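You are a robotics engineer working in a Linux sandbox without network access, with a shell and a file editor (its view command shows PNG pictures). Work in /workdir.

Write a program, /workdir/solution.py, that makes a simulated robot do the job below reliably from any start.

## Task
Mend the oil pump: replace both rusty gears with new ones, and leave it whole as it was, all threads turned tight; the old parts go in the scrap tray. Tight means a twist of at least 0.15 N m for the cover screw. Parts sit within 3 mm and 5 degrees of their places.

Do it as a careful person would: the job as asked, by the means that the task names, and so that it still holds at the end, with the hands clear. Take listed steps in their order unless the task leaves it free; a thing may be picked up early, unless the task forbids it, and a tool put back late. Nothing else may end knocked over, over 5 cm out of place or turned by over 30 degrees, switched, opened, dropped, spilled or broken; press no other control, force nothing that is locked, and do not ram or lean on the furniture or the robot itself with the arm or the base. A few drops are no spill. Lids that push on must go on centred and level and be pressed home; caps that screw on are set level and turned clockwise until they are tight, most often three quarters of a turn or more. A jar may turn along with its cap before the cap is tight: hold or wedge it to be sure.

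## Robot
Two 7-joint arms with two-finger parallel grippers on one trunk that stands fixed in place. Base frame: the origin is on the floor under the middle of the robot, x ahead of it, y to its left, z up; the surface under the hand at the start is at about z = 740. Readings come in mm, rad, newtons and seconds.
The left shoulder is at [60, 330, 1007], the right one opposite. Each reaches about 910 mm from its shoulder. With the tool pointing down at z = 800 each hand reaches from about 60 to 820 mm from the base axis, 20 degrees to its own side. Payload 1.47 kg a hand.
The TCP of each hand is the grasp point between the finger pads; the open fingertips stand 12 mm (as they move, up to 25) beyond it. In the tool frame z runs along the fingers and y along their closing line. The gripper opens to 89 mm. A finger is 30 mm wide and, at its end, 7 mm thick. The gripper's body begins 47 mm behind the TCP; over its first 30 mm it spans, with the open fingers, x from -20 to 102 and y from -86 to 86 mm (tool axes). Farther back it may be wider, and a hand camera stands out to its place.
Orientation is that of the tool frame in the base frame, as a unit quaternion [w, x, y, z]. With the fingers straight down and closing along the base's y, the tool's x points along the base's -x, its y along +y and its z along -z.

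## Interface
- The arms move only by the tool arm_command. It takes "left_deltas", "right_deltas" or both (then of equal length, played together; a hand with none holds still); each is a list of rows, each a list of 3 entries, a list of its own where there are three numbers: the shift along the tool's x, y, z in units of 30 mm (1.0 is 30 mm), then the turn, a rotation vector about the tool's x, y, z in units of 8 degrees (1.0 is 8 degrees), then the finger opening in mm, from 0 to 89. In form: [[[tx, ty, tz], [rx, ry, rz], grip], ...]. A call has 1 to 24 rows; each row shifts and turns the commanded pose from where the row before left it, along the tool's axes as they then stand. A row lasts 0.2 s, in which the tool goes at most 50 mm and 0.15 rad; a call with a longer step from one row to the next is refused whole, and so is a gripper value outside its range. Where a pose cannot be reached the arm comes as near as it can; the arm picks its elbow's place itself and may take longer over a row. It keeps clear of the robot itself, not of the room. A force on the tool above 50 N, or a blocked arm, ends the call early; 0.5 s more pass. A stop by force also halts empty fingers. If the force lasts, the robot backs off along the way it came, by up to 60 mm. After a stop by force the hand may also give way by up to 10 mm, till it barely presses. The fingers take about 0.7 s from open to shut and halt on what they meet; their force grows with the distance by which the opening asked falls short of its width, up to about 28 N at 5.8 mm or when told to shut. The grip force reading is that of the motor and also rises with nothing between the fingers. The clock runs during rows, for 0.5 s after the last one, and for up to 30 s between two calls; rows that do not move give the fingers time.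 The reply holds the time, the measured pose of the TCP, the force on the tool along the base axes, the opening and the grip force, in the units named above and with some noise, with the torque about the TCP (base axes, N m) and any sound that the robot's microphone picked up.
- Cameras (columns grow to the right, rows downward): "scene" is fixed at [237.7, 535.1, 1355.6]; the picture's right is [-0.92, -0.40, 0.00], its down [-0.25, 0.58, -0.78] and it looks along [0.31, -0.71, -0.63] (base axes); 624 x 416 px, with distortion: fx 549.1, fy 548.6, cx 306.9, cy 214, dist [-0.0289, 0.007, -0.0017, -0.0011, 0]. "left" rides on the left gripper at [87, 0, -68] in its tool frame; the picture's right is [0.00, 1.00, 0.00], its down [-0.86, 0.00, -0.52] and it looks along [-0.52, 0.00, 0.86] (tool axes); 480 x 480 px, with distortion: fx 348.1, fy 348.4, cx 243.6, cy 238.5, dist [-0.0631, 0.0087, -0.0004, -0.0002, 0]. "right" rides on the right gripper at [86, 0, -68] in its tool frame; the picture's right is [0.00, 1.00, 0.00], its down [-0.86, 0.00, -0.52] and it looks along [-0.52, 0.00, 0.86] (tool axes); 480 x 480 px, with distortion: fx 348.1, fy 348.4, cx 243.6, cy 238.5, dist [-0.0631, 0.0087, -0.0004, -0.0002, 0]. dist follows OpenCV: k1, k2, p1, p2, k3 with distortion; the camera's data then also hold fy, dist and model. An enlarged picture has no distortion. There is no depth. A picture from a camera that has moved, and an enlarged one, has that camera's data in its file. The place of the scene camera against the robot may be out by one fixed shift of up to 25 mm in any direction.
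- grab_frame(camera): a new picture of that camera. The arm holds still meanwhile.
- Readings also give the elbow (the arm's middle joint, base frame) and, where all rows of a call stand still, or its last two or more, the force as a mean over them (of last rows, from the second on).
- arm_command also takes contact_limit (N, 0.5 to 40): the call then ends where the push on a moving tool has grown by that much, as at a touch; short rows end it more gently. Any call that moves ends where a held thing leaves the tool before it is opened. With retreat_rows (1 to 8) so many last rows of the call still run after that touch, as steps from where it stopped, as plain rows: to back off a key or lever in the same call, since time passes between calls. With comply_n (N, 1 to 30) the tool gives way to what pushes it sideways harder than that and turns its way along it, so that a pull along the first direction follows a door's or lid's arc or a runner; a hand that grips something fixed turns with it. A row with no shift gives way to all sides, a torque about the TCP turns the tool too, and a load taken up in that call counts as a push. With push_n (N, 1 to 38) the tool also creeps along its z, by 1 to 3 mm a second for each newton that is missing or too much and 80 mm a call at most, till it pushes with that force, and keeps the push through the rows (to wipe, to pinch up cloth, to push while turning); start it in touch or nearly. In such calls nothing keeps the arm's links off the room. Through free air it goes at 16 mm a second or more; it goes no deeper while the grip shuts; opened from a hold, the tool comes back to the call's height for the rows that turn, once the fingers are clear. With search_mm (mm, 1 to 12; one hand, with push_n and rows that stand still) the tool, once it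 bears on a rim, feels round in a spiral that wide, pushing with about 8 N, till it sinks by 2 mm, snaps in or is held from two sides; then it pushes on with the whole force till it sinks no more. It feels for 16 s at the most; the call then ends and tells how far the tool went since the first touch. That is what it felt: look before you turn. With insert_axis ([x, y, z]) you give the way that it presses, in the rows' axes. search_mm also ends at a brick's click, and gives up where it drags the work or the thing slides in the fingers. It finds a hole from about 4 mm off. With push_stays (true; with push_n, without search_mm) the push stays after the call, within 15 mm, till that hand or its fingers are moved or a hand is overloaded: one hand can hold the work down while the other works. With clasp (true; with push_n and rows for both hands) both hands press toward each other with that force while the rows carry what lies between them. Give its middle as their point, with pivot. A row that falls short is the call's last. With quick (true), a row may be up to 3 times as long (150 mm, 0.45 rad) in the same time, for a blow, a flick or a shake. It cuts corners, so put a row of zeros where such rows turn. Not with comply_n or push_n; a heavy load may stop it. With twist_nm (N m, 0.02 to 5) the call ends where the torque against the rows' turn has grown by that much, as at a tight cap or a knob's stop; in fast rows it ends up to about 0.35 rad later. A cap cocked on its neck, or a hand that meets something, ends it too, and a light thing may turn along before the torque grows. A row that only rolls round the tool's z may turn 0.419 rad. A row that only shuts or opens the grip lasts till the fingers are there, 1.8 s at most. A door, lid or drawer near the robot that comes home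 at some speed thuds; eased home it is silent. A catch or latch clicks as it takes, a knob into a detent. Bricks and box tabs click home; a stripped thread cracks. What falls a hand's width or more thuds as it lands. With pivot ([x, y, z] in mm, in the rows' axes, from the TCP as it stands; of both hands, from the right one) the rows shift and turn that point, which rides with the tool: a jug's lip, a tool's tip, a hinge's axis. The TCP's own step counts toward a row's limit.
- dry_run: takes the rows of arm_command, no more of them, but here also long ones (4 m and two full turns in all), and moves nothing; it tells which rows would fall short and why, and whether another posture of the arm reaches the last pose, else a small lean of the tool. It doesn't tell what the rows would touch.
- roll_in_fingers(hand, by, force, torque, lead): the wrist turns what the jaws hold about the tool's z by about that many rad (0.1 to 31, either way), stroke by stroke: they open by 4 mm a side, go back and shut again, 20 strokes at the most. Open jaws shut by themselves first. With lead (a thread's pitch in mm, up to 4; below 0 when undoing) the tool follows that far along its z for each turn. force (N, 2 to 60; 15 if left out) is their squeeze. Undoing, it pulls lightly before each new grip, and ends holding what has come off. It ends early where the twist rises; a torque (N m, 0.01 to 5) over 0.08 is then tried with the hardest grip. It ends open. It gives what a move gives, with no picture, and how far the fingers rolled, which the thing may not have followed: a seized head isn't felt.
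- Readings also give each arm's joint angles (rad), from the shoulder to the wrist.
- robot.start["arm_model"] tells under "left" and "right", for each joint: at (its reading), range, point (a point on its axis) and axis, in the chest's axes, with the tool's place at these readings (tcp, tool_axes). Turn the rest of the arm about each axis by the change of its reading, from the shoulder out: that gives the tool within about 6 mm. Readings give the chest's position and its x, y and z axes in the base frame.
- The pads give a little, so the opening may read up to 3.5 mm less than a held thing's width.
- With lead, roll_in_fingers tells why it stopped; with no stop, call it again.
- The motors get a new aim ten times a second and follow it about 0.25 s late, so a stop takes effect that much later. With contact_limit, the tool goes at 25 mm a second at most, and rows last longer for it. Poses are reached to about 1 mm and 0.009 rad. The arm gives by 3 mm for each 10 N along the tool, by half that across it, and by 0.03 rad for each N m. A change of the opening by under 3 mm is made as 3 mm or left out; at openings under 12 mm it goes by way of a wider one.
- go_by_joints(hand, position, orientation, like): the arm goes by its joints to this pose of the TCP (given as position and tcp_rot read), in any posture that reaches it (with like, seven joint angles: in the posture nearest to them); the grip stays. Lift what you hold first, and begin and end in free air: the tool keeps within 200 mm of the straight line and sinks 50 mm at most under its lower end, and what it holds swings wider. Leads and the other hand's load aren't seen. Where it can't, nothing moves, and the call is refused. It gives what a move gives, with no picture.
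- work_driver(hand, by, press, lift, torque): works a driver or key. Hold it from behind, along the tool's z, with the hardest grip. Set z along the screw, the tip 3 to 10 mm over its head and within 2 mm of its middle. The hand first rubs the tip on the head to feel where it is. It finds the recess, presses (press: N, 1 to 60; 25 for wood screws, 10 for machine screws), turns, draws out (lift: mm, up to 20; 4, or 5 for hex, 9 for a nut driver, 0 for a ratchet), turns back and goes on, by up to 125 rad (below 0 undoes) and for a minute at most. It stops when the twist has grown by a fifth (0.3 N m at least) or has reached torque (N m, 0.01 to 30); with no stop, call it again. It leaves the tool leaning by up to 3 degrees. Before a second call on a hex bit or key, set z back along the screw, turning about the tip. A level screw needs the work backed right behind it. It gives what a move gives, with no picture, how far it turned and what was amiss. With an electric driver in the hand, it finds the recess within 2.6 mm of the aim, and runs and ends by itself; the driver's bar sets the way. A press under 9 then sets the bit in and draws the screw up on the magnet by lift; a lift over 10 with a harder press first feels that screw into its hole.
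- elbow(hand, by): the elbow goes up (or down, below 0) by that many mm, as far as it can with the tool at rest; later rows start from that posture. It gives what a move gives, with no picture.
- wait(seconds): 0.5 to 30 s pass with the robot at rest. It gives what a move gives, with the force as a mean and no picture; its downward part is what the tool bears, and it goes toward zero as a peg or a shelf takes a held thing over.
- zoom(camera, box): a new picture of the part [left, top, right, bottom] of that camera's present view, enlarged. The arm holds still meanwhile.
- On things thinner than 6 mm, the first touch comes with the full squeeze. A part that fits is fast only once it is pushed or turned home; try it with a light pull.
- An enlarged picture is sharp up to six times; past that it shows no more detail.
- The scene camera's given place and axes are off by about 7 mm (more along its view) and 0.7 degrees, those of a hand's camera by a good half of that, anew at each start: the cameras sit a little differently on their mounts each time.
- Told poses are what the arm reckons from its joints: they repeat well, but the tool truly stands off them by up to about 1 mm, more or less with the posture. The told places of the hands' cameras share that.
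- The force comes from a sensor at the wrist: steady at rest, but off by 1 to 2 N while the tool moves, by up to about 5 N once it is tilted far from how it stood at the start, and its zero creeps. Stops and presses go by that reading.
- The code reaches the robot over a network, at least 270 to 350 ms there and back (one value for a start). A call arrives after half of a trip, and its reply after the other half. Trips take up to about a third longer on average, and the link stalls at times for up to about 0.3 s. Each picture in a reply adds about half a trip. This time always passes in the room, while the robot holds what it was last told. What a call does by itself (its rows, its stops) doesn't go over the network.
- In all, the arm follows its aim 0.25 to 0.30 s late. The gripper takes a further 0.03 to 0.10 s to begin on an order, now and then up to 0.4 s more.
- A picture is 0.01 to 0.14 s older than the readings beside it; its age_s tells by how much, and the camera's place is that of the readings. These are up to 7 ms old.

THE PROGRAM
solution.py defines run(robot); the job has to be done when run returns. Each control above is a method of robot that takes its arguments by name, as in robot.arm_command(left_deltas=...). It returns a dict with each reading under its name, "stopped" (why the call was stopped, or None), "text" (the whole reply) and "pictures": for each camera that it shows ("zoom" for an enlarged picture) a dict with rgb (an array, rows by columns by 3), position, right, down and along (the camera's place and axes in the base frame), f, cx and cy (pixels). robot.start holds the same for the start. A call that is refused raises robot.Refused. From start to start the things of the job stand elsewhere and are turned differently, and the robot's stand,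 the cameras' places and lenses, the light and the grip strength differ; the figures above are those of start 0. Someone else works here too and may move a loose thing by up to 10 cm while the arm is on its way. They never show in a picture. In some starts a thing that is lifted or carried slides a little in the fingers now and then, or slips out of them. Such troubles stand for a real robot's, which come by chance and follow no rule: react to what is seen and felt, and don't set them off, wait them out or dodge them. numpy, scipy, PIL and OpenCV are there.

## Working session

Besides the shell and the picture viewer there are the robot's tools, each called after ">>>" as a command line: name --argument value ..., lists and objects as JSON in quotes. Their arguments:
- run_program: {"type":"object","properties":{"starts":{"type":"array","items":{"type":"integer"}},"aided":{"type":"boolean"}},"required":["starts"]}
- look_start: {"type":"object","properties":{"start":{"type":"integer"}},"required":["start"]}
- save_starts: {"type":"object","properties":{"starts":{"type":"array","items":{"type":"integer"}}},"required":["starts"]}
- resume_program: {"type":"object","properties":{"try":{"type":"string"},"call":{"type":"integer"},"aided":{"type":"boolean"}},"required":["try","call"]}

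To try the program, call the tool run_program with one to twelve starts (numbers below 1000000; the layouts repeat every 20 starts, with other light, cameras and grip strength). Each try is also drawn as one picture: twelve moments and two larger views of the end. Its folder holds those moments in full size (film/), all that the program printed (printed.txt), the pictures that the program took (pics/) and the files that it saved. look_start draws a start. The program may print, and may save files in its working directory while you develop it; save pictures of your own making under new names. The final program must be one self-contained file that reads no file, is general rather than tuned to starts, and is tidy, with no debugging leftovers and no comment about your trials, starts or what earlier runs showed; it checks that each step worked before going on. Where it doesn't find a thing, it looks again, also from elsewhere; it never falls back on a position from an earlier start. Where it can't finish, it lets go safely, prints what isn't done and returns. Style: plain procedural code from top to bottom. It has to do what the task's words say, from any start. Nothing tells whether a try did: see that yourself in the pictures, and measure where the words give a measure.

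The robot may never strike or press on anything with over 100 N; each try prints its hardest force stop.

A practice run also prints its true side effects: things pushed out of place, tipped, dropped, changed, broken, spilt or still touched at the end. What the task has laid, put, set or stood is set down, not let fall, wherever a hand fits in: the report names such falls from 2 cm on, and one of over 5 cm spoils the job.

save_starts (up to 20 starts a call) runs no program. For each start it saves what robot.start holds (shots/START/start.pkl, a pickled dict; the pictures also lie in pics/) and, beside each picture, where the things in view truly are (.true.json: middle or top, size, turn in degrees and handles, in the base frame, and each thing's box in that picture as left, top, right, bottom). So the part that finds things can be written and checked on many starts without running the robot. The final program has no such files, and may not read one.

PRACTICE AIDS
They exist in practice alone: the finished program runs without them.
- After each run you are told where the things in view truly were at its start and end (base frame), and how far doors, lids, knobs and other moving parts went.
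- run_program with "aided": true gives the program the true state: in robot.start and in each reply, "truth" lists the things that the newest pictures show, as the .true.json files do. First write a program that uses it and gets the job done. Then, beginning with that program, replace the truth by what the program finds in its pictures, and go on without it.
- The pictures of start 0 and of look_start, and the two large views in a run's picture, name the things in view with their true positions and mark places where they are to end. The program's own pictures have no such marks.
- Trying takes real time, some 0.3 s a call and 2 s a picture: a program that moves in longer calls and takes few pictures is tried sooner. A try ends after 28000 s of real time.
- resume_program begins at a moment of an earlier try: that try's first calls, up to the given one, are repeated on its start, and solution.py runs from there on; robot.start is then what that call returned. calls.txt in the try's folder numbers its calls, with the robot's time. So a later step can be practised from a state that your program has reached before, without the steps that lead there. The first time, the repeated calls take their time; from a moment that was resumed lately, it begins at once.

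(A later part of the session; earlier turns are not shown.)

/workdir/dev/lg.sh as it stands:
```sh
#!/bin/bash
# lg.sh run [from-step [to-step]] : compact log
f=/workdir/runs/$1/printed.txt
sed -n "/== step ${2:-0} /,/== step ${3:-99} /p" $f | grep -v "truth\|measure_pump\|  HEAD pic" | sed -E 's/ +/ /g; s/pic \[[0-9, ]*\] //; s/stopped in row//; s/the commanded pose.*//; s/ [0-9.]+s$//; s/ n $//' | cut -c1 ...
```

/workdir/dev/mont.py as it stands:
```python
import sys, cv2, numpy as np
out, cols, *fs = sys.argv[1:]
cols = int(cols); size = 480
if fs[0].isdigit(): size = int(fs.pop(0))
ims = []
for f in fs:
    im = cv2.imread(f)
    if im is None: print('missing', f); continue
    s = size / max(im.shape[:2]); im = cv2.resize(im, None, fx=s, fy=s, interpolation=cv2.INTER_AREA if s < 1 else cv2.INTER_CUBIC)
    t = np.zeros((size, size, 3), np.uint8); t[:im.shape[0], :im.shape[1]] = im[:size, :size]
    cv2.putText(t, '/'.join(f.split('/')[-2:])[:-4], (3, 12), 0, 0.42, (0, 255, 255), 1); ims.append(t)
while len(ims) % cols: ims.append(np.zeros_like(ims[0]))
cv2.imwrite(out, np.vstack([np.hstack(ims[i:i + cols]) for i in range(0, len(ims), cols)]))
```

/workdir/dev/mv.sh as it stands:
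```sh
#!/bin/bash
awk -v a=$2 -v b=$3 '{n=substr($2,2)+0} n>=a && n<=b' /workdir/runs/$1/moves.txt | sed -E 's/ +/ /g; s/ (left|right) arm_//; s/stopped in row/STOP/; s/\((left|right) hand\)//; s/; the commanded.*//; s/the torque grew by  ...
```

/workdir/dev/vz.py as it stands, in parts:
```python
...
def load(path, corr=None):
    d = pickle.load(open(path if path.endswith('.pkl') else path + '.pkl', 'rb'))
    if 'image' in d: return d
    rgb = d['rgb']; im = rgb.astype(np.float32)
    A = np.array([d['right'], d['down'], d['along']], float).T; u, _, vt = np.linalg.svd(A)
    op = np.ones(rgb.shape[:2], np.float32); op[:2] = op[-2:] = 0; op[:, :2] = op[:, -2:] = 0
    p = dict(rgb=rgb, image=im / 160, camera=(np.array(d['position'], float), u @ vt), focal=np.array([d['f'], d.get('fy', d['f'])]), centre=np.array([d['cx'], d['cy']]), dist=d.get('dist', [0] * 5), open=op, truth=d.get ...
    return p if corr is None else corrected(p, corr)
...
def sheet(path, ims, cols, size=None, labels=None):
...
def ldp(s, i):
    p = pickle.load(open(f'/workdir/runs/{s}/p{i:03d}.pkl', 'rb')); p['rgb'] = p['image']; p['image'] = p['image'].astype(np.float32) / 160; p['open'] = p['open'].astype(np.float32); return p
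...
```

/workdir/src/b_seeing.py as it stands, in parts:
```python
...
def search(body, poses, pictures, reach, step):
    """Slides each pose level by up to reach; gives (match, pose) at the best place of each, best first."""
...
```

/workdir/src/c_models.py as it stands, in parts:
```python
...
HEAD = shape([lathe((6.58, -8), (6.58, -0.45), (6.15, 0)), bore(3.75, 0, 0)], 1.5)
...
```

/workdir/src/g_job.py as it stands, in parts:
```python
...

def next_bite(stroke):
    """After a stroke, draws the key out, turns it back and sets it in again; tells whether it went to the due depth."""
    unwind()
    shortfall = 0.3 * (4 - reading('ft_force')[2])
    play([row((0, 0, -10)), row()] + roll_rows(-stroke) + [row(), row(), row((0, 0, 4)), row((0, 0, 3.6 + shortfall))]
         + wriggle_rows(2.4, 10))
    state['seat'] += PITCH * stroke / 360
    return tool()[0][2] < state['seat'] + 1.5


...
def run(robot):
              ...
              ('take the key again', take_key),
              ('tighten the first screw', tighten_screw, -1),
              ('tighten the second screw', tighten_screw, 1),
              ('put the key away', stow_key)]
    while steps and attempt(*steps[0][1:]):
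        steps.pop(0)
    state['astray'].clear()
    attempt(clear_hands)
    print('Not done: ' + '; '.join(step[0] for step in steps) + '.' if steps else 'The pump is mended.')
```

View /workdir/runs/029_start30/film.png

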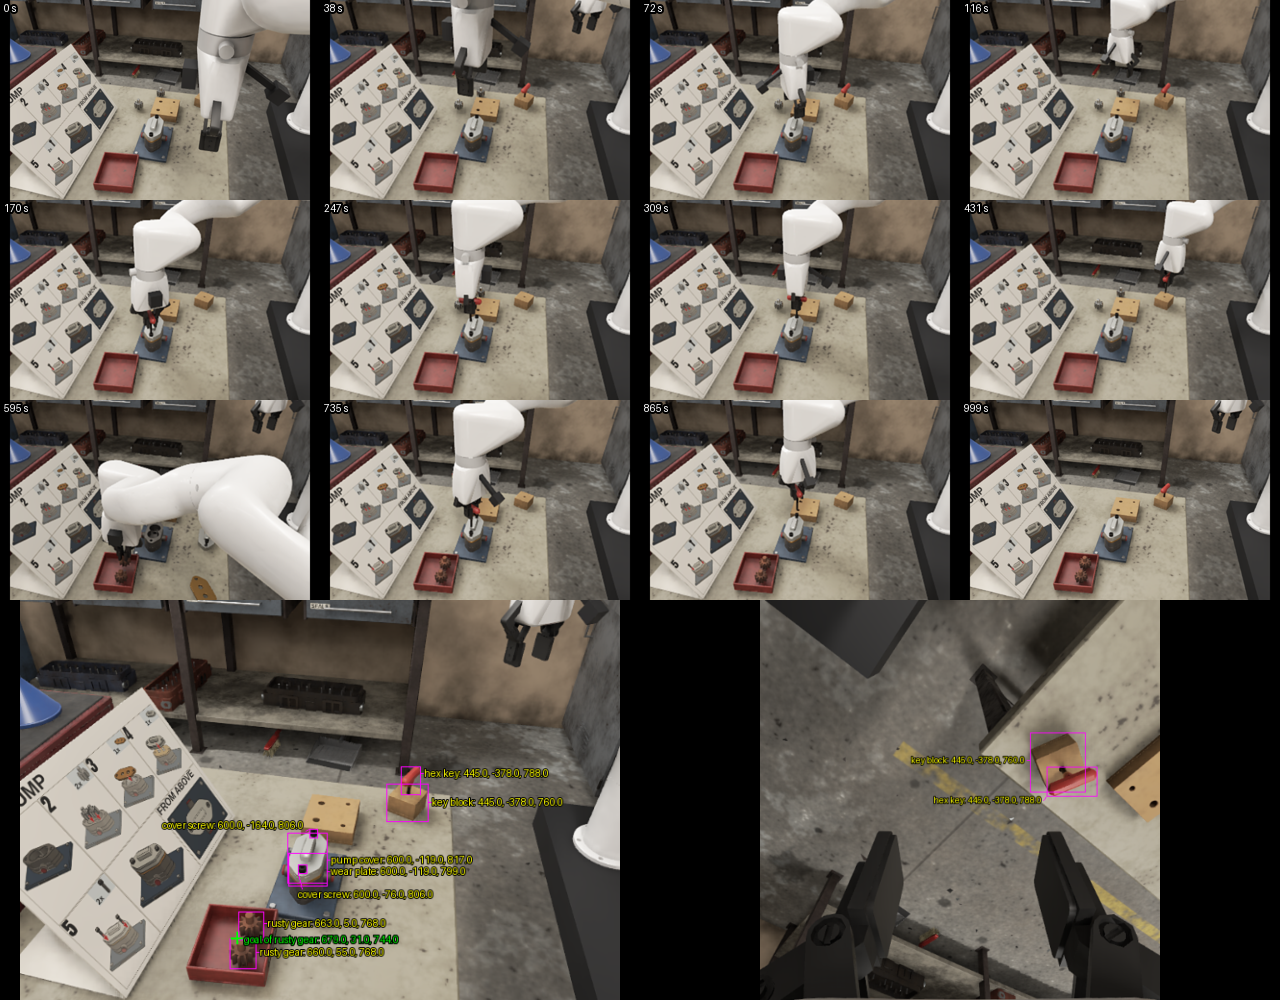

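```bash
cd /workdir && cat > dev/sm.py <<'EOF'
"""sm.py run... : one-screen summary of dev runs"""
import sys, re, glob
import numpy as np
for run in sorted(sum([glob.glob('/workdir/runs/%s*' % a) for a in sys.argv[1:]], [])):
    L = open(run + '/printed.txt').read().split('\n')
    print('##', run.split('/')[-1], [l for l in L if 'mended' in l or 'Not done' in l or 'Traceback' in l], L[-2][:40])
    step = 0; out = []
    for l in L:
        l = re.sub(' +', ' ', l)
        m = re.search(r'== step (\d+)', l)
        if m: step = int(m.group(1))
        if 'Setback' in l or 'SOUND' in l or ('STOP' in l and 'torque grew' not in l): out.append('s%d %s' % (step, l[:130]))
        m = re.search(r'measure_hold +(\w+) .*share ([\d.]+).* n \[(.*)\]', l)
        if m:
            n = np.array(eval(m.group(3)))
            if np.abs(n[:3]).max() > 2 or np.abs(n[3:5]).max() > 2.5 or float(m.group(2)) < 0.4: out.append('s%d hold %s %s %s' % (step, m.group(1), m.group(2), n.round(1).tolist()))
        m = re.search(r'press_home (.*) calls (\d+) (.*) tip', l)
        if m and int(m.group(2)) > 2: out.append('s%d press %s x%s' % (step, m.group(1), m.group(2)))
        m = re.search(r'(measure_pump|measure_loose|put_in|seated_gear|camera_error|match_key|sight_screw HEAD)(.*?) pic.*share ([\d.]+)', l)
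        if m and float(m.group(3)) < 0.52: out.append('s%d low %s%s %s' % (step, m.group(1), m.group(2), m.group(3)))
    print('  ' + '; '.join(out))
    T = '\n'.join(L)
    print('  bites %d missed %d; takes %d; snug %s' % (T.count('next_bite'), T.count('next_bite False'), len(re.findall(r'# *\d+ +take ', T)), re.findall(r'snug (\w+ T [-\d.]+)', T)),
          'rises', re.findall(r'sight_screw rise ([-\d.]+)', T))
EOF
python3 dev/sm.py 029
```

```text
## 029_start24 ['The pump is mended.']  938.2 #403 END real 1602
  s3 Setback: the tray cannot be seen.; s3 Setback: the tray cannot be seen.; s22 hold KEY 0.75 [0.2, 0.2, 4.8, -0.2, 0.2, 0.0]
  bites 36 missed 2; takes 12; snug ['True T 0.37', 'True T 0.30'] rises ['0.1', '7.2', '-0.1', '6.6', '6.7', '3.4', '0.2', '-0.8', '7.0', '-0.5']
## 029_start28 ['The pump is mended.'] 1024.7 #439 END real 1822
  s9 hold KEY 0.81 [-0.2, 0.8, 5.3, -0.7, -0.2, 0.0]; s9 hold KEY 0.80 [0.8, 0.4, 2.5, -0.3, 0.3, -0.0]; s16 hold GEAR 0.39 [-1.5, -0.4, 1.7, 0.4, -0.5, 4.2]; s22 hold KEY 0.83 [0.6, 0.5, 4.4, -0.4, 0.4, -0.0]; s23 press key x29; s23 Setback: the key does not go in.; s23 hold KEY 0.91 [-1.6, 0.5, 4.6, -0.4, -1.4, 0.1]; s23 hold KEY 0.92 [-0.1, -0.2, 3.9, 0.2, -0.1, -0.0]; s23 hold KEY 0.89 [0.1, 0.2, 2.2, 0.1, -0.1, 0.8]; s23 hold KEY 0.89 [0.5, 0.2, 4.3, -0.2, 0.5, 0.1]
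  bites 36 missed 8; takes 11; snug ['True T 0.38', 'True T 0.37'] rises ['0.2', '5.2', '6.9', '8.1', '-0.2', '8.1', '8.2', '3.2', '2.3', '0.7', '8.5', '8.7', '7.7', '3.4', '2.7', '1.9', '1.1']
## 029_start30 ['The pump is mended.']  999.2 #410 END real 1753
  s9 press key x12; s9 hold KEY 0.82 [-0.9, -0.4, -4.5, 0.4, -0.3, -0.0]; s10 hold KEY 0.80 [-0.0, -0.1, 2.2, 0.1, -0.0, -0.1]; s22 hold KEY 0.82 [0.1, -0.1, 5.6, 0.1, 0.0, 0.0]; s23 hold KEY 0.88 [-0.0, -0.3, 4.5, 0.2, 0.0, 0.0]; s23 hold KEY 0.90 [-0.1, 0.3, 3.9, -0.3, 0.0, 0.1]
  bites 38 missed 4; takes 11; snug ['True T 0.34', 'True T 0.34'] rises ['0.2', '5.7', '7.1', '-0.2', '3.1', '4.0', '6.7', '7.7', '2.7', '0.3', '8.9', '3.0', '1.4']
## 029_start33 ['The pump is mended.']  971.7 #397 END real 1630
  s16 hold GEAR 0.35 [-1.0, -0.2, 1.2, 0.0, -0.2, 3.6]; s22 press key x4
  bites 36 missed 0; takes 13; snug ['True T 0.36', 'True T 0.35'] rises ['0.0', '6.8', '-0.2', '7.2', '8.1', '0.8', '7.8', '0.2']
```

```bash
cd /workdir && ls runs/010_start2/ | head -30; ls v | grep -i -E "card|leaf" | head
```

```text
calls.txt
card.pkl
card.png
film
film.png
g0.pkl
g0.png
g1.pkl
g1.png
gz0.pkl
gz0.png
gz1.pkl
gz1.png
pics
printed.txt
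sl.pkl
sl.png
solution.py
sr.pkl
sr.png
```

```bash
cd /workdir && python3 dev/mont.py card2.png 2 640 runs/010_start2/card.png runs/010_start6/card.png; ls v/card2*
```

```text
ls: cannot access 'v/card2*': No such file or directory
```

View /workdir/v/card2.png

```text
The path /workdir/v/card2.png does not exist. Please provide a valid path.
```

```bash
cd /workdir && cat dev/mont.py; ls -t . v | head -20
```

```text
import sys, cv2, numpy as np
out, cols, *fs = sys.argv[1:]
cols = int(cols); size = 480
if fs[0].isdigit(): size = int(fs.pop(0))
ims = []
for f in fs:
    im = cv2.imread(f)
    if im is None: print('missing', f); continue
    s = size / max(im.shape[:2]); im = cv2.resize(im, None, fx=s, fy=s, interpolation=cv2.INTER_AREA if s < 1 else cv2.INTER_CUBIC)
    t = np.zeros((size, size, 3), np.uint8); t[:im.shape[0], :im.shape[1]] = im[:size, :size]
    cv2.putText(t, '/'.join(f.split('/')[-2:])[:-4], (3, 12), 0, 0.42, (0, 255, 255), 1); ims.append(t)
while len(ims) % cols: ims.append(np.zeros_like(ims[0]))
cv2.imwrite(out, np.vstack([np.hstack(ims[i:i + cols]) for i in range(0, len(ims), cols)]))
.:
card2.png
dev
runs
solution.py
src
v
shots
pics
start0

v:
a.png
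b.png
sc1.png
sc0.png
```

```bash
cd /workdir && mv card2.png v/
```

```text
(no output)
```

View /workdir/v/card2.png

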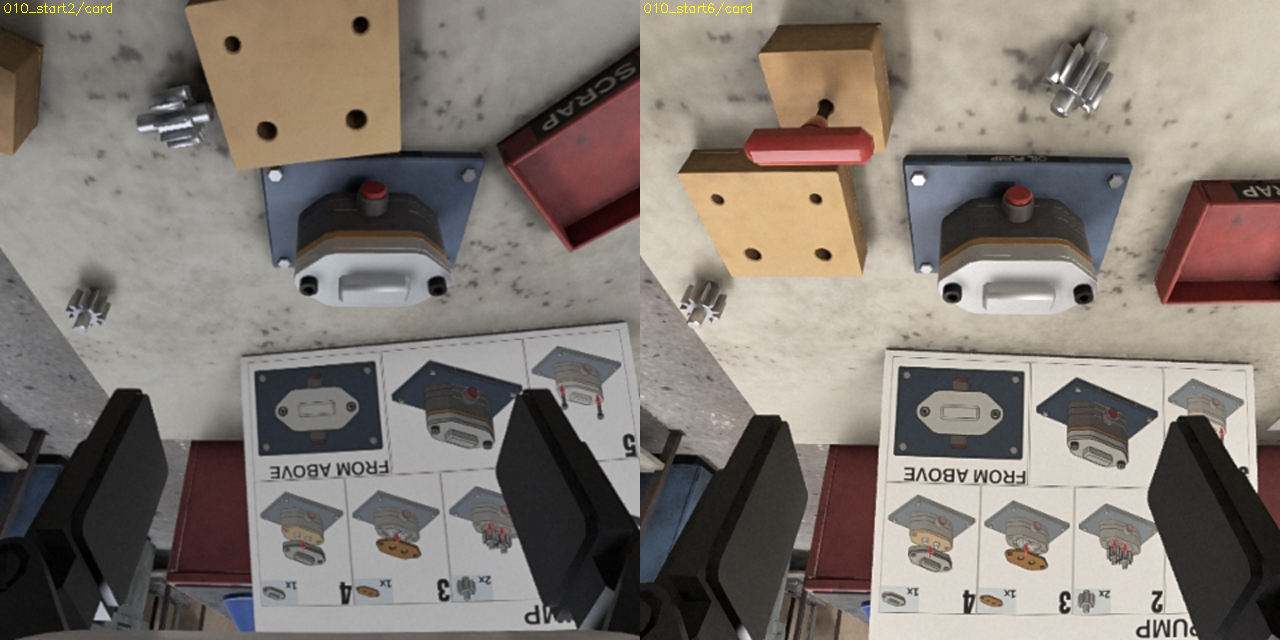

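```bash
cd /workdir && W=150 dev/lg.sh 029_start28 23 24 | head -32; grep -E "truth" runs/029_start28/printed.txt | grep -E "hex key|cover screw" | awk '{n=substr($2,2)+0} n>=340 && n<=385' | sed -E 's/ +/ /g' | cut -c1-150 | head -12
```

```text
 762.1 #326 == step 23 tighten_screw (1,) real 1306
 767.8 #330 measure_hold KEY share 0.89 [598.8, -63.4, 855.1] yaw -34.4 tilt 0.0 n [0.04, 0.01, 0.07, -0.01, 0.04, 0.04]
 767.8 #330 sight_screw rise 8.5 roll 277 hold [-0.1 0.2 74.3]
 823.5 #359 press_home key calls 29 off [-0.2 -1.3 33.8] tip [-0.7 -1.5 33.8] lean 0.0 F [ 0.6 -0.6 -0.3]
Setback: the key does not go in.
 827.2 #363 measure_hold KEY share 0.91 [601.5, -64.3, 850.8] yaw -34.6 tilt 1.2 n [-1.57, 0.52, 4.57, -0.42, -1.35, 0.12]
 827.2 #363 sight_screw rise 8.7 roll 278 hold [-1.7 0.7 78.9]
 833.2 #365 press_home key calls 2 off [-0.1 0.1 -1. ] tip [ 0.7 -0. -1. ] lean 0.0 F [ 2.6 -1.1 1.7]
 843.4 #367 next_bite False [598.3 -62.7 911.6] F [ 0. -1. 7.7] T 0.01
 848.8 #372 measure_hold KEY share 0.90 [597.5, -63.8, 855.6] yaw -34.2 tilt 0.6 n [1.87, -0.96, 0.28, 0.77, 1.64, -0.01]
 848.8 #372 sight_screw rise 7.7 roll 277 hold [ 0.2 -0.2 79.2]
 855.2 #374 press_home key calls 2 off [ 0.4 -0.3 -1.3] tip [ 0.6 -0.4 -1.3] lean 0.0 F [ 0.8 -2.9 3. ]
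 865.5 #376 next_bite True [600.1 -64.2 906.1] F [ 1.6 -3.2 1.7] T 0.00
 875.7 #378 next_bite True [599.8 -63.9 905.1] F [ 1.4 -3.1 2. ] T 0.01
 886.0 #380 next_bite True [599.7 -64. 904.2] F [ 1.3 -2.9 2.3] T 0.00
 896.2 #382 next_bite True [599.5 -64.2 903.5] F [ 1.6 -2.8 2.4] T 0.01
 906.4 #384 next_bite False [601. -63. 911.3] F [-2.7 -2.6 13.1] T 0.00
 911.6 #389 measure_hold KEY share 0.92 [599.5, -64.8, 852.2] yaw -34.8 tilt 0.9 n [-0.06, -0.22, 3.86, 0.18, -0.08, -0.02]
 911.6 #389 sight_screw rise 3.4 roll 283 hold [ 0.2 -0.5 83. ]
 918.3 #391 press_home key calls 2 off [ 0.4 -0.1 -1. ] tip [ 0.4 -0.1 -1. ] lean 0.0 F [-0.2 -1.6 3.6]
 928.6 #393 next_bite False [601.7 -63.6 910.6] F [-2.1 -1.7 8.7] T 0.00
 934.5 #397 measure_hold KEY share 0.76 [437.8, -143.5, 796.6] yaw -66.0 tilt 0.3 n [-0.15, 0.24, -0.13, -0.2, -0.19, 0.04]
 934.5 #397 measure_loose key block KEY_BLOCK share 0.82 [438.4, -143.0, 739.1] yaw -65.9 tilt 0.0 n
 941.0 #399 press_home key calls 2 off [0.4 0.2 6.7] tip [0.7 0.3 6.7] lean 0.4 F [ 0.8 -0.4 0.3]
 945.6 #403 measure_loose key KEY share 0.79 [439.3, -142.4, 745.6] yaw -65.5 tilt 0.0 n
 952.7 #406 take key by right opening 40 w 15.6 lean 0 hold [-0.9 -0. 69.8]
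 957.5 #410 measure_hold KEY share 0.89 [599.9, -63.2, 853.7] yaw -34.2 tilt 0.1 n [0.12, 0.19, 2.2, 0.07, -0.06, 0.81]
 957.5 #410 sight_screw rise 2.7 roll 287 hold [-0.7 0.2 72. ]
 963.9 #412 press_home key calls 2 off [ 0.3 -0.2 -1.1] tip [ 0.6 -0.3 -1.1] lean 0.0 F [ 2.4 -1.2 1.4]
 974.1 #414 next_bite False [600.2 -64.1 898. ] F [ 0.2 -2.3 8.3] T -0.03
 979.0 #419 measure_hold KEY share 0.89 [599.4, -63.5, 851.7] yaw -34.5 tilt 0.5 n [0.49, 0.22, 4.34, -0.2, 0.46, 0.08]
 979.0 #419 sight_screw rise 1.9 roll 290 hold [-0.3 0.4 76.3]
 827.2 #363 truth [('cover screw', [600.0, -65.0, 814.0], 153.0, 0), ('hex key', [601.0, -65.0, 893.0], -34.0, 1)]
 827.2 #363 truth [('cover screw', [600.0, -65.0, 814.0], 153.0, 0), ('pump cover', [599.0, -20.0, 817.0], -90.0, 0)]
 848.8 #372 truth [('hex key', [598.0, -64.0, 898.0], -34.0, 1), ('cover screw', [600.0, -64.0, 813.0], -87.0, 0)]
 848.8 #372 truth [('cover screw', [600.0, -64.0, 813.0], -87.0, 0), ('pump cover', [599.0, -20.0, 817.0], -90.0, 0)]
```

```bash
cd /workdir && W=150 dev/lg.sh 029_start30 8 10 | head -22; n=$(grep "== step 9 " runs/029_start30/printed.txt | awk '{print substr($2,2)}'); W=170 dev/mv.sh 029_start30 $((n+4)) $((n+18))
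```

```text
 116.4 #59 == step 8 take_key () real 165
 123.9 #62 measure_loose key KEY share 0.73 [443.1, -378.4, 745.0] yaw -113.1 tilt 0.0 n
 131.1 #65 take key by right opening 40 w 15.6 lean 0 hold [ 0.5 0. 69.6]
 131.1 #65 == step 9 undo_screw (-1,) real 182
 138.9 #69 measure_hold KEY share 0.83 [599.3, -75.0, 853.9] yaw 100.6 tilt 0.8 n [-0.3, 0.61, 0.12, -0.46, -0.4, -0.11]
 138.9 #69 sight_screw rise 0.2 roll 95 hold [ 0.2 0.6 69.7]
 161.7 #81 press_home key calls 12 off [3.4 2.2 1.1] tip [4.2 2.5 1.1] lean 0.0 F [-5.8 -1.4 30.4]
 169.8 #83 next_bite True [600.7 -74.8 886. ] F [-4.2 -0.6 14.5] T 0.01
 178.0 #85 next_bite True [599.9 -75.6 885.3] F [-3.3 -0.1 7.9] T 0.01
 186.2 #87 next_bite True [600.1 -75.7 885.6] F [-2.4 1.5 4.2] T -0.01
 194.4 #89 next_bite True [600. -75.5 886.6] F [-1.4 0.9 5.6] T 0.00
 202.6 #91 next_bite True [600.1 -75.6 887.5] F [-1.9 0.6 6.1] T 0.00
 210.7 #93 next_bite True [600.2 -75.7 888.2] F [-1.7 1.4 5.6] T 0.01
 218.9 #95 next_bite True [600.7 -75.8 889. ] F [-2.1 0.7 5.7] T -0.01
 227.2 #97 next_bite True [600.2 -75.4 889.8] F [-1.1 1.3 4.4] T -0.02
 233.3 #99 next_bite True [600.1 -75.4 890.3] F [-1.6 1.7 4.1] T -0.02
 251.7 #108 measure_hold KEY share 0.82 [600.8, -75.4, 860.1] yaw 100.7 tilt 0.9 n [-0.89, -0.4, -4.52, 0.35, -0.33, -0.04]
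 251.7 #108 sight_screw rise 5.7 roll 92 hold [-0.7 0.2 65.2]
 258.7 #110 press_home key calls 2 off [-0. 0.7 -0.6] tip [-0.1 0.6 -0.6] lean 0.0 F [-1.1 -0.3 4.5]
 266.8 #112 next_bite True [599.9 -76.1 891.8] F [-1. 0.2 4.4] T 0.01
 275.0 #114 next_bite True [599.5 -75.8 892.7] F [-1.9 -0.2 6.9] T 0.02
 293.1 #123 measure_hold KEY share 0.82 [599.5, -76.0, 855.3] yaw 100.2 tilt 0.9 n [0.03, -0.11, -0.21, 0.08, -0.07, 0.02]
 142.2 #70 rows 3 p [600.3,-75.9,919.8] roll 94.8 lean 0.1 F [-0.1,0.0,0.1] T [-0.02,-0.02,-0.01] w 15.6 gf 28 j [18,27,9,89,-5,65,88] bend 64 | | 
 145.7 #71 rows 13 {'cl': 8} p [600.0,-75.2,893.3] roll 95.1 lean 0.2 F [-2.6,-1.2,6.7] T [-0.1,0.14,-0.01] w 15.6 gf 28 j [18,29,9,91,-5,61,88] bend 61 | | 
 148.2 #72 rows 8 p [600.3,-74.9,893.2] roll 95.2 lean 0.2 F [-3.0,-1.5,8.5] T [-0.13,0.21,0.0] w 15.6 gf 28 j [18,29,9,91,-5,61,88] bend 61 | | 
 149.5 #73 rows 2 {'cl': 8} p [600.6,-74.5,893.2] roll 95.2 lean 0.2 F [-5.4,-2.6,14.7] T [-0.2,0.34,-0.02] w 15.6 gf 28 j [18,29,8,91,-5,61,88] bend 61 | | 
 150.6 #74 rows 1 p [600.7,-74.6,893.2] roll 95.2 lean 0.2 F [-4.5,-1.5,11.2] T [-0.13,0.29,-0.03] w 15.6 gf 28 j [18,29,9,91,-5,61,88] bend 61 | | 
 151.8 #75 rows 2 {'cl': 8} p [600.9,-74.5,893.2] roll 95.2 lean 0.2 F [-6.5,-2.3,16.6] T [-0.19,0.42,-0.03] w 15.6 gf 27 j [18,29,9,91,-5,61,88] bend 61 | | 
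 154.3 #76 rows 8 p [601.0,-74.6,893.1] roll 95.4 lean 0.5 F [-5.7,-1.2,17.6] T [-0.11,0.37,0.03] w 16.0 gf 27 j [19,28,8,91,-4,60,87] bend 60 | | 
 155.6 #77 rows 2 {'cl': 8} p [601.4,-74.4,893.0] roll 95.3 lean 0.5 F [-8.1,-2.2,24.7] T [-0.19,0.52,-0.02] w 16.0 gf 28 j [19,29,8,91,-4,60,87] bend 60 | | 
 156.6 #78 rows 1 p [601.3,-74.2,893.0] roll 95.2 lean 0.3 F [-5.3,-0.6,19.8] T [-0.09,0.34,-0.05] w 16.0 gf 28 j [19,29,8,91,-5,61,88] bend 60 | | 
 157.9 #79 rows 2 {'cl': 8} p [601.6,-74.1,893.0] roll 95.2 lean 0.1 F [-7.4,-2.0,25.2] T [-0.17,0.47,-0.01] w 16.0 gf 29 j [19,29,8,91,-5,61,88] bend 60 | | 
 160.4 #80 rows 8 p [603.1,-73.8,892.3] roll 95.0 lean 0.4 F [-6.0,-1.5,25.8] T [-0.16,0.44,0.08] w 16.8 gf 27 j [19,29,8,91,-4,60,88] bend 60 | | 
 161.7 #81 rows 2 {'cl': 8} p [603.7,-73.3,892.0] roll 95.0 lean 0.7 F [-5.8,-1.4,30.4] T [-0.17,0.4,0.05] w 17.2 gf 28 j [19,29,8,91,-4,60,88] bend 59 | | 
 164.6 #82 rows 10 {'twist_nm': 0.5} p [602.7,-72.2,887.8] roll 334.7 lean 0.8 F [-3.2,-0.7,25.8] T [-0.12,0.22,-0.05] w 16.4 gf 27 j [-13,40,52,90,-34,66,-134] bend 59 |
 169.8 #83 rows 22 p [600.7,-74.8,886.0] roll 95.3 lean 0.1 F [-4.2,-0.6,14.5] T [-0.06,0.21,0.01] w 15.6 gf 28 j [18,29,9,92,-5,60,88] bend 59 | | 
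```

```bash
cd /workdir && W=150 dev/lg.sh 029_start24 3 4; cat dev/vz.py | head -40; ls runs/029_start24/*.jpg | head -30
```

```text
 77.8 #43 == step 3 find_things () real 99
 77.8 #43 discover tray TRAY share 0.18 [1057.0, 392.7, 735.1] yaw -90.1 tilt 0.0 n
 77.8 #43 discover gear block GEAR_BLOCK share 0.86 [609.1, -92.5, 737.7] yaw -89.1 tilt 0.0 n
 77.8 #43 discover key block KEY_BLOCK share 0.74 [408.7, -63.5, 738.8] yaw -101.9 tilt 0.0 n
 77.8 #43 discover leaflet LEAFLET share 0.76 [791.3, -105.0, 741.2] yaw -2.9 tilt 0.0 n
 77.8 #43 match_key KEY share 0.70 [409.1, -63.8, 744.7] yaw -102.2 tilt 0.0 n
Setback: the tray cannot be seen.
 95.6 #50 discover tray TRAY share 0.18 [1057.0, 392.7, 735.1] yaw -90.1 tilt 0.0 n
Setback: the tray cannot be seen.
 108.6 #57 discover tray TRAY share 0.70 [466.4, 258.9, 741.5] yaw -119.5 tilt 0.0 n
 108.6 #57 == step 4 find_new_gear ('new gear 1',) real 152
import pickle, sys, glob, json, time
for f in sorted(glob.glob('/workdir/src/[a-d]_*.py')): exec(open(f).read())
def load(path, corr=None):
    d = pickle.load(open(path if path.endswith('.pkl') else path + '.pkl', 'rb'))
    if 'image' in d: return d
    rgb = d['rgb']; im = rgb.astype(np.float32)
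    A = np.array([d['right'], d['down'], d['along']], float).T; u, _, vt = np.linalg.svd(A)
    op = np.ones(rgb.shape[:2], np.float32); op[:2] = op[-2:] = 0; op[:, :2] = op[:, -2:] = 0
    p = dict(rgb=rgb, image=im / 160, camera=(np.array(d['position'], float), u @ vt), focal=np.array([d['f'], d.get('fy', d['f'])]), centre=np.array([d['cx'], d['cy']]), dist=d.get('dist', [0] * 5), open=op, truth=d.get('truth'), tcp=d.get('tcp'))
    return p if corr is None else corrected(p, corr)
def tru(p, name): return [t for t in p['truth'] if t['name'] == name and 'centre' in t]
def ortho(p, centre, half, step):
    return sample(p['rgb'], to_pixels(p, ground(np.array(centre, float), half, step)))
def overlay(p, items, k=2, col=(0, 255, 0)):
    im = cv2.resize(p['rgb'], None, fx=k, fy=k, interpolation=cv2.INTER_CUBIC)
    for body, pose in items:
        i = seen_edges(body, pose, p['camera'][0])
        a, b = [(to_pixels(p, placed(pose, body['points'][i] + s * body['steps'][i])) + 0.5) * k - 0.5 for s in (-0.25, 0.25)]
        for q, r in zip(a, b): cv2.line(im, tuple(int(x) for x in q * 16), tuple(int(x) for x in r * 16), col, 1, cv2.LINE_AA, 4)
    return im
def sheet(path, ims, cols, size=None, labels=None):
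    size = size or ims[0].shape[1]
    h = int(size * ims[0].shape[0] / ims[0].shape[1])
    out = np.zeros((h * ((len(ims) - 1) // cols + 1), size * cols, 3), np.uint8)
    for i, im in enumerate(ims):
        if im.dtype != np.uint8: im = (np.clip(im, 0, 1) * 255).astype(np.uint8)
        if im.ndim == 2: im = np.dstack([im] * 3)
        t = cv2.resize(im, (size, h), interpolation=cv2.INTER_AREA if im.shape[1] > size else cv2.INTER_CUBIC).copy()
        if labels: cv2.putText(t, str(labels[i]), (3, 14), 0, 0.45, (255, 255, 0), 1)
        out[i // cols * h:(i // cols + 1) * h, i % cols * size:(i % cols + 1) * size] = t
    cv2.imwrite(path, out[..., ::-1])
def gridded(p, centre, half, step, every=5):
    im = ortho(p, centre, half, step).copy(); n = im.shape[0]; c = n // 2
    for k in range(-int(half // every), int(half // every) + 1):
        x = int(round(c + k * every / step))
        if 0 <= x < n:
            col = (255, 0, 0) if k == 0 else (0, 255, 255) if k % 2 == 0 else (0, 120, 120)
            im[x, ::4] = col; im[::4, x] = col
    return im
def dimfit(build, q, free, sets, spacing, reaches, verbose=True):
runs/029_start24/f000_PUMP_SHUT_70.jpg
runs/029_start24/f003_PUMP_SHUT_74.jpg
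runs/029_start24/f004_PUMP_SHUT_74.jpg
runs/029_start24/f006_GEAR_BLOCK_85.jpg
runs/029_start24/f006_KEY_69.jpg
runs/029_start24/f006_KEY_BLOCK_73.jpg
runs/029_start24/f006_LEAFLET_76.jpg
runs/029_start24/f009_PUMP_SHUT_72.jpg
runs/029_start24/f010_PUMP_SHUT_72.jpg
runs/029_start24/f011_LEAFLET_76.jpg
runs/029_start24/f011_TRAY_18.jpg
runs/029_start24/f012_GEAR_BLOCK_85.jpg
runs/029_start24/f012_KEY_BLOCK_73.jpg
runs/029_start24/f012_TRAY_18.jpg
runs/029_start24/f015_TRAY_69.jpg
runs/029_start24/f016_TRAY_69.jpg
runs/029_start24/f017_GEAR_75.jpg
runs/029_start24/f018_GEAR_75.jpg
runs/029_start24/f019_GEAR_80.jpg
runs/029_start24/f020_GEAR_80.jpg
runs/029_start24/f021_GEAR_73.jpg
runs/029_start24/f022_GEAR_79.jpg
runs/029_start24/f023_GEAR_66.jpg
runs/029_start24/f024_GEAR_66.jpg
runs/029_start24/f025_GEAR_67.jpg
runs/029_start24/f026_GEAR_84.jpg
runs/029_start24/f027_GEAR_80.jpg
runs/029_start24/f028_GEAR_80.jpg
runs/029_start24/f029_KEY_85.jpg
runs/029_start24/f030_KEY_83.jpg
```

```bash
cd /workdir && python3 - <<'EOF'
exec(open('dev/vz.py').read())
ps = [ldp('029_start24', i) for i in (5, 6, 11, 12, 15, 16)]
ims = [(p['image'] * 160 * (0.5 + 0.5 * p['open'][..., None])).clip(0, 255).astype(np.uint8) for p in ps]
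sheet('v/a.png', ims, 3, 360, [5, 6, 11, 12, 15, 16])
import json
for s in range(20):
    th = {}
    for f in glob.glob('shots/%d/pics/*.true.json' % s):
        d = json.load(open(f)); d = d if isinstance(d, list) else d.get('things', d)
        for t in d:
            if isinstance(t, dict) and 'centre' in t: th.setdefault(t['name'], set()).add(tuple(int(x) for x in t['centre'][:2]))
    p = np.array(list(th['pump cover'])[0])
    print(s, p, {k: [tuple(int(a) for a in np.array(x) - p) for x in v] for k, v in th.items() if k in ('scrap tray', 'new gear', 'key block')})
EOF
```

```text
0 [500 -70] {'new gear': [(-9, 123), (120, -73)], 'key block': [(-137, -86)], 'scrap tray': [(0, 214)]}
1 [600  80] {'new gear': [(-84, -10), (98, -150)], 'key block': [(-148, -178)], 'scrap tray': [(-11, 207)]}
2 [650 -20] {'new gear': [(96, -259), (-88, -130)], 'key block': [(-117, -247)], 'scrap tray': [(-63, 168)]}
3 [600  30] {'new gear': [(-94, -41), (51, -243)], 'scrap tray': [(-73, 193)], 'key block': [(-161, -206)]}
4 [550  80] {'new gear': [(-24, -156), (-97, -35)], 'key block': [(-141, -143)], 'scrap tray': [(-83, 179)]}
5 [650 -20] {'new gear': [(-108, 0), (-1, -92)], 'key block': [(-85, -182)], 'scrap tray': [(-66, 163)]}
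6 [650 -70] {'new gear': [(82, -275), (-118, 29)], 'key block': [(-109, -115)], 'scrap tray': [(15, 194)]}
7 [600 -20] {'new gear': [(83, -124), (34, -292)], 'key block': [(-163, -209)], 'scrap tray': [(-100, 182)]}
8 [600 -20] {'new gear': [(88, -125), (-61, -248)], 'scrap tray': [(-42, 182)], 'key block': [(-162, -122)]}
9 [600  30] {'new gear': [(97, 18), (83, -92)], 'key block': [(-182, -179)], 'scrap tray': [(-76, 227)]}
10 [ 600 -120] {'new gear': [(29, -276), (100, -174)], 'key block': [(-157, -259)], 'scrap tray': [(79, 151)]}
11 [650  30] {'new gear': [(107, -30), (-112, -53)], 'key block': [(-139, -181)]}
12 [500  80] {'new gear': [(79, -71), (84, -2)], 'key block': [(-147, -120)], 'scrap tray': [(75, 150)]}
13 [600 -70] {'new gear': [(-118, -25), (102, -206)], 'key block': [(-187, -242)], 'scrap tray': [(-67, 185)]}
14 [500  80] {'new gear': [(-85, -10), (104, -202)], 'key block': [(-184, -151)], 'scrap tray': [(-85, 171)]}
15 [650  30] {'new gear': [(92, -130), (97, -253)], 'key block': [(-147, -113)], 'scrap tray': [(48, 184)]}
16 [500 -70] {'new gear': [(155, -227), (-81, -91)], 'scrap tray': [(-9, 158)], 'key block': [(-190, -79)]}
17 [500 -70] {'new gear': [(-4, -257), (-81, -51)], 'scrap tray': [(-57, 206)], 'key block': [(-183, -235)]}
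18 [550 -70] {'new gear': [(-39, -108), (-79, -278)], 'key block': [(-183, -213)], 'scrap tray': [(-64, 140)]}
19 [600 -20] {'new gear': [(82, -80), (-99, 9)], 'key block': [(-142, -183)], 'scrap tray': [(20, 222)]}
```

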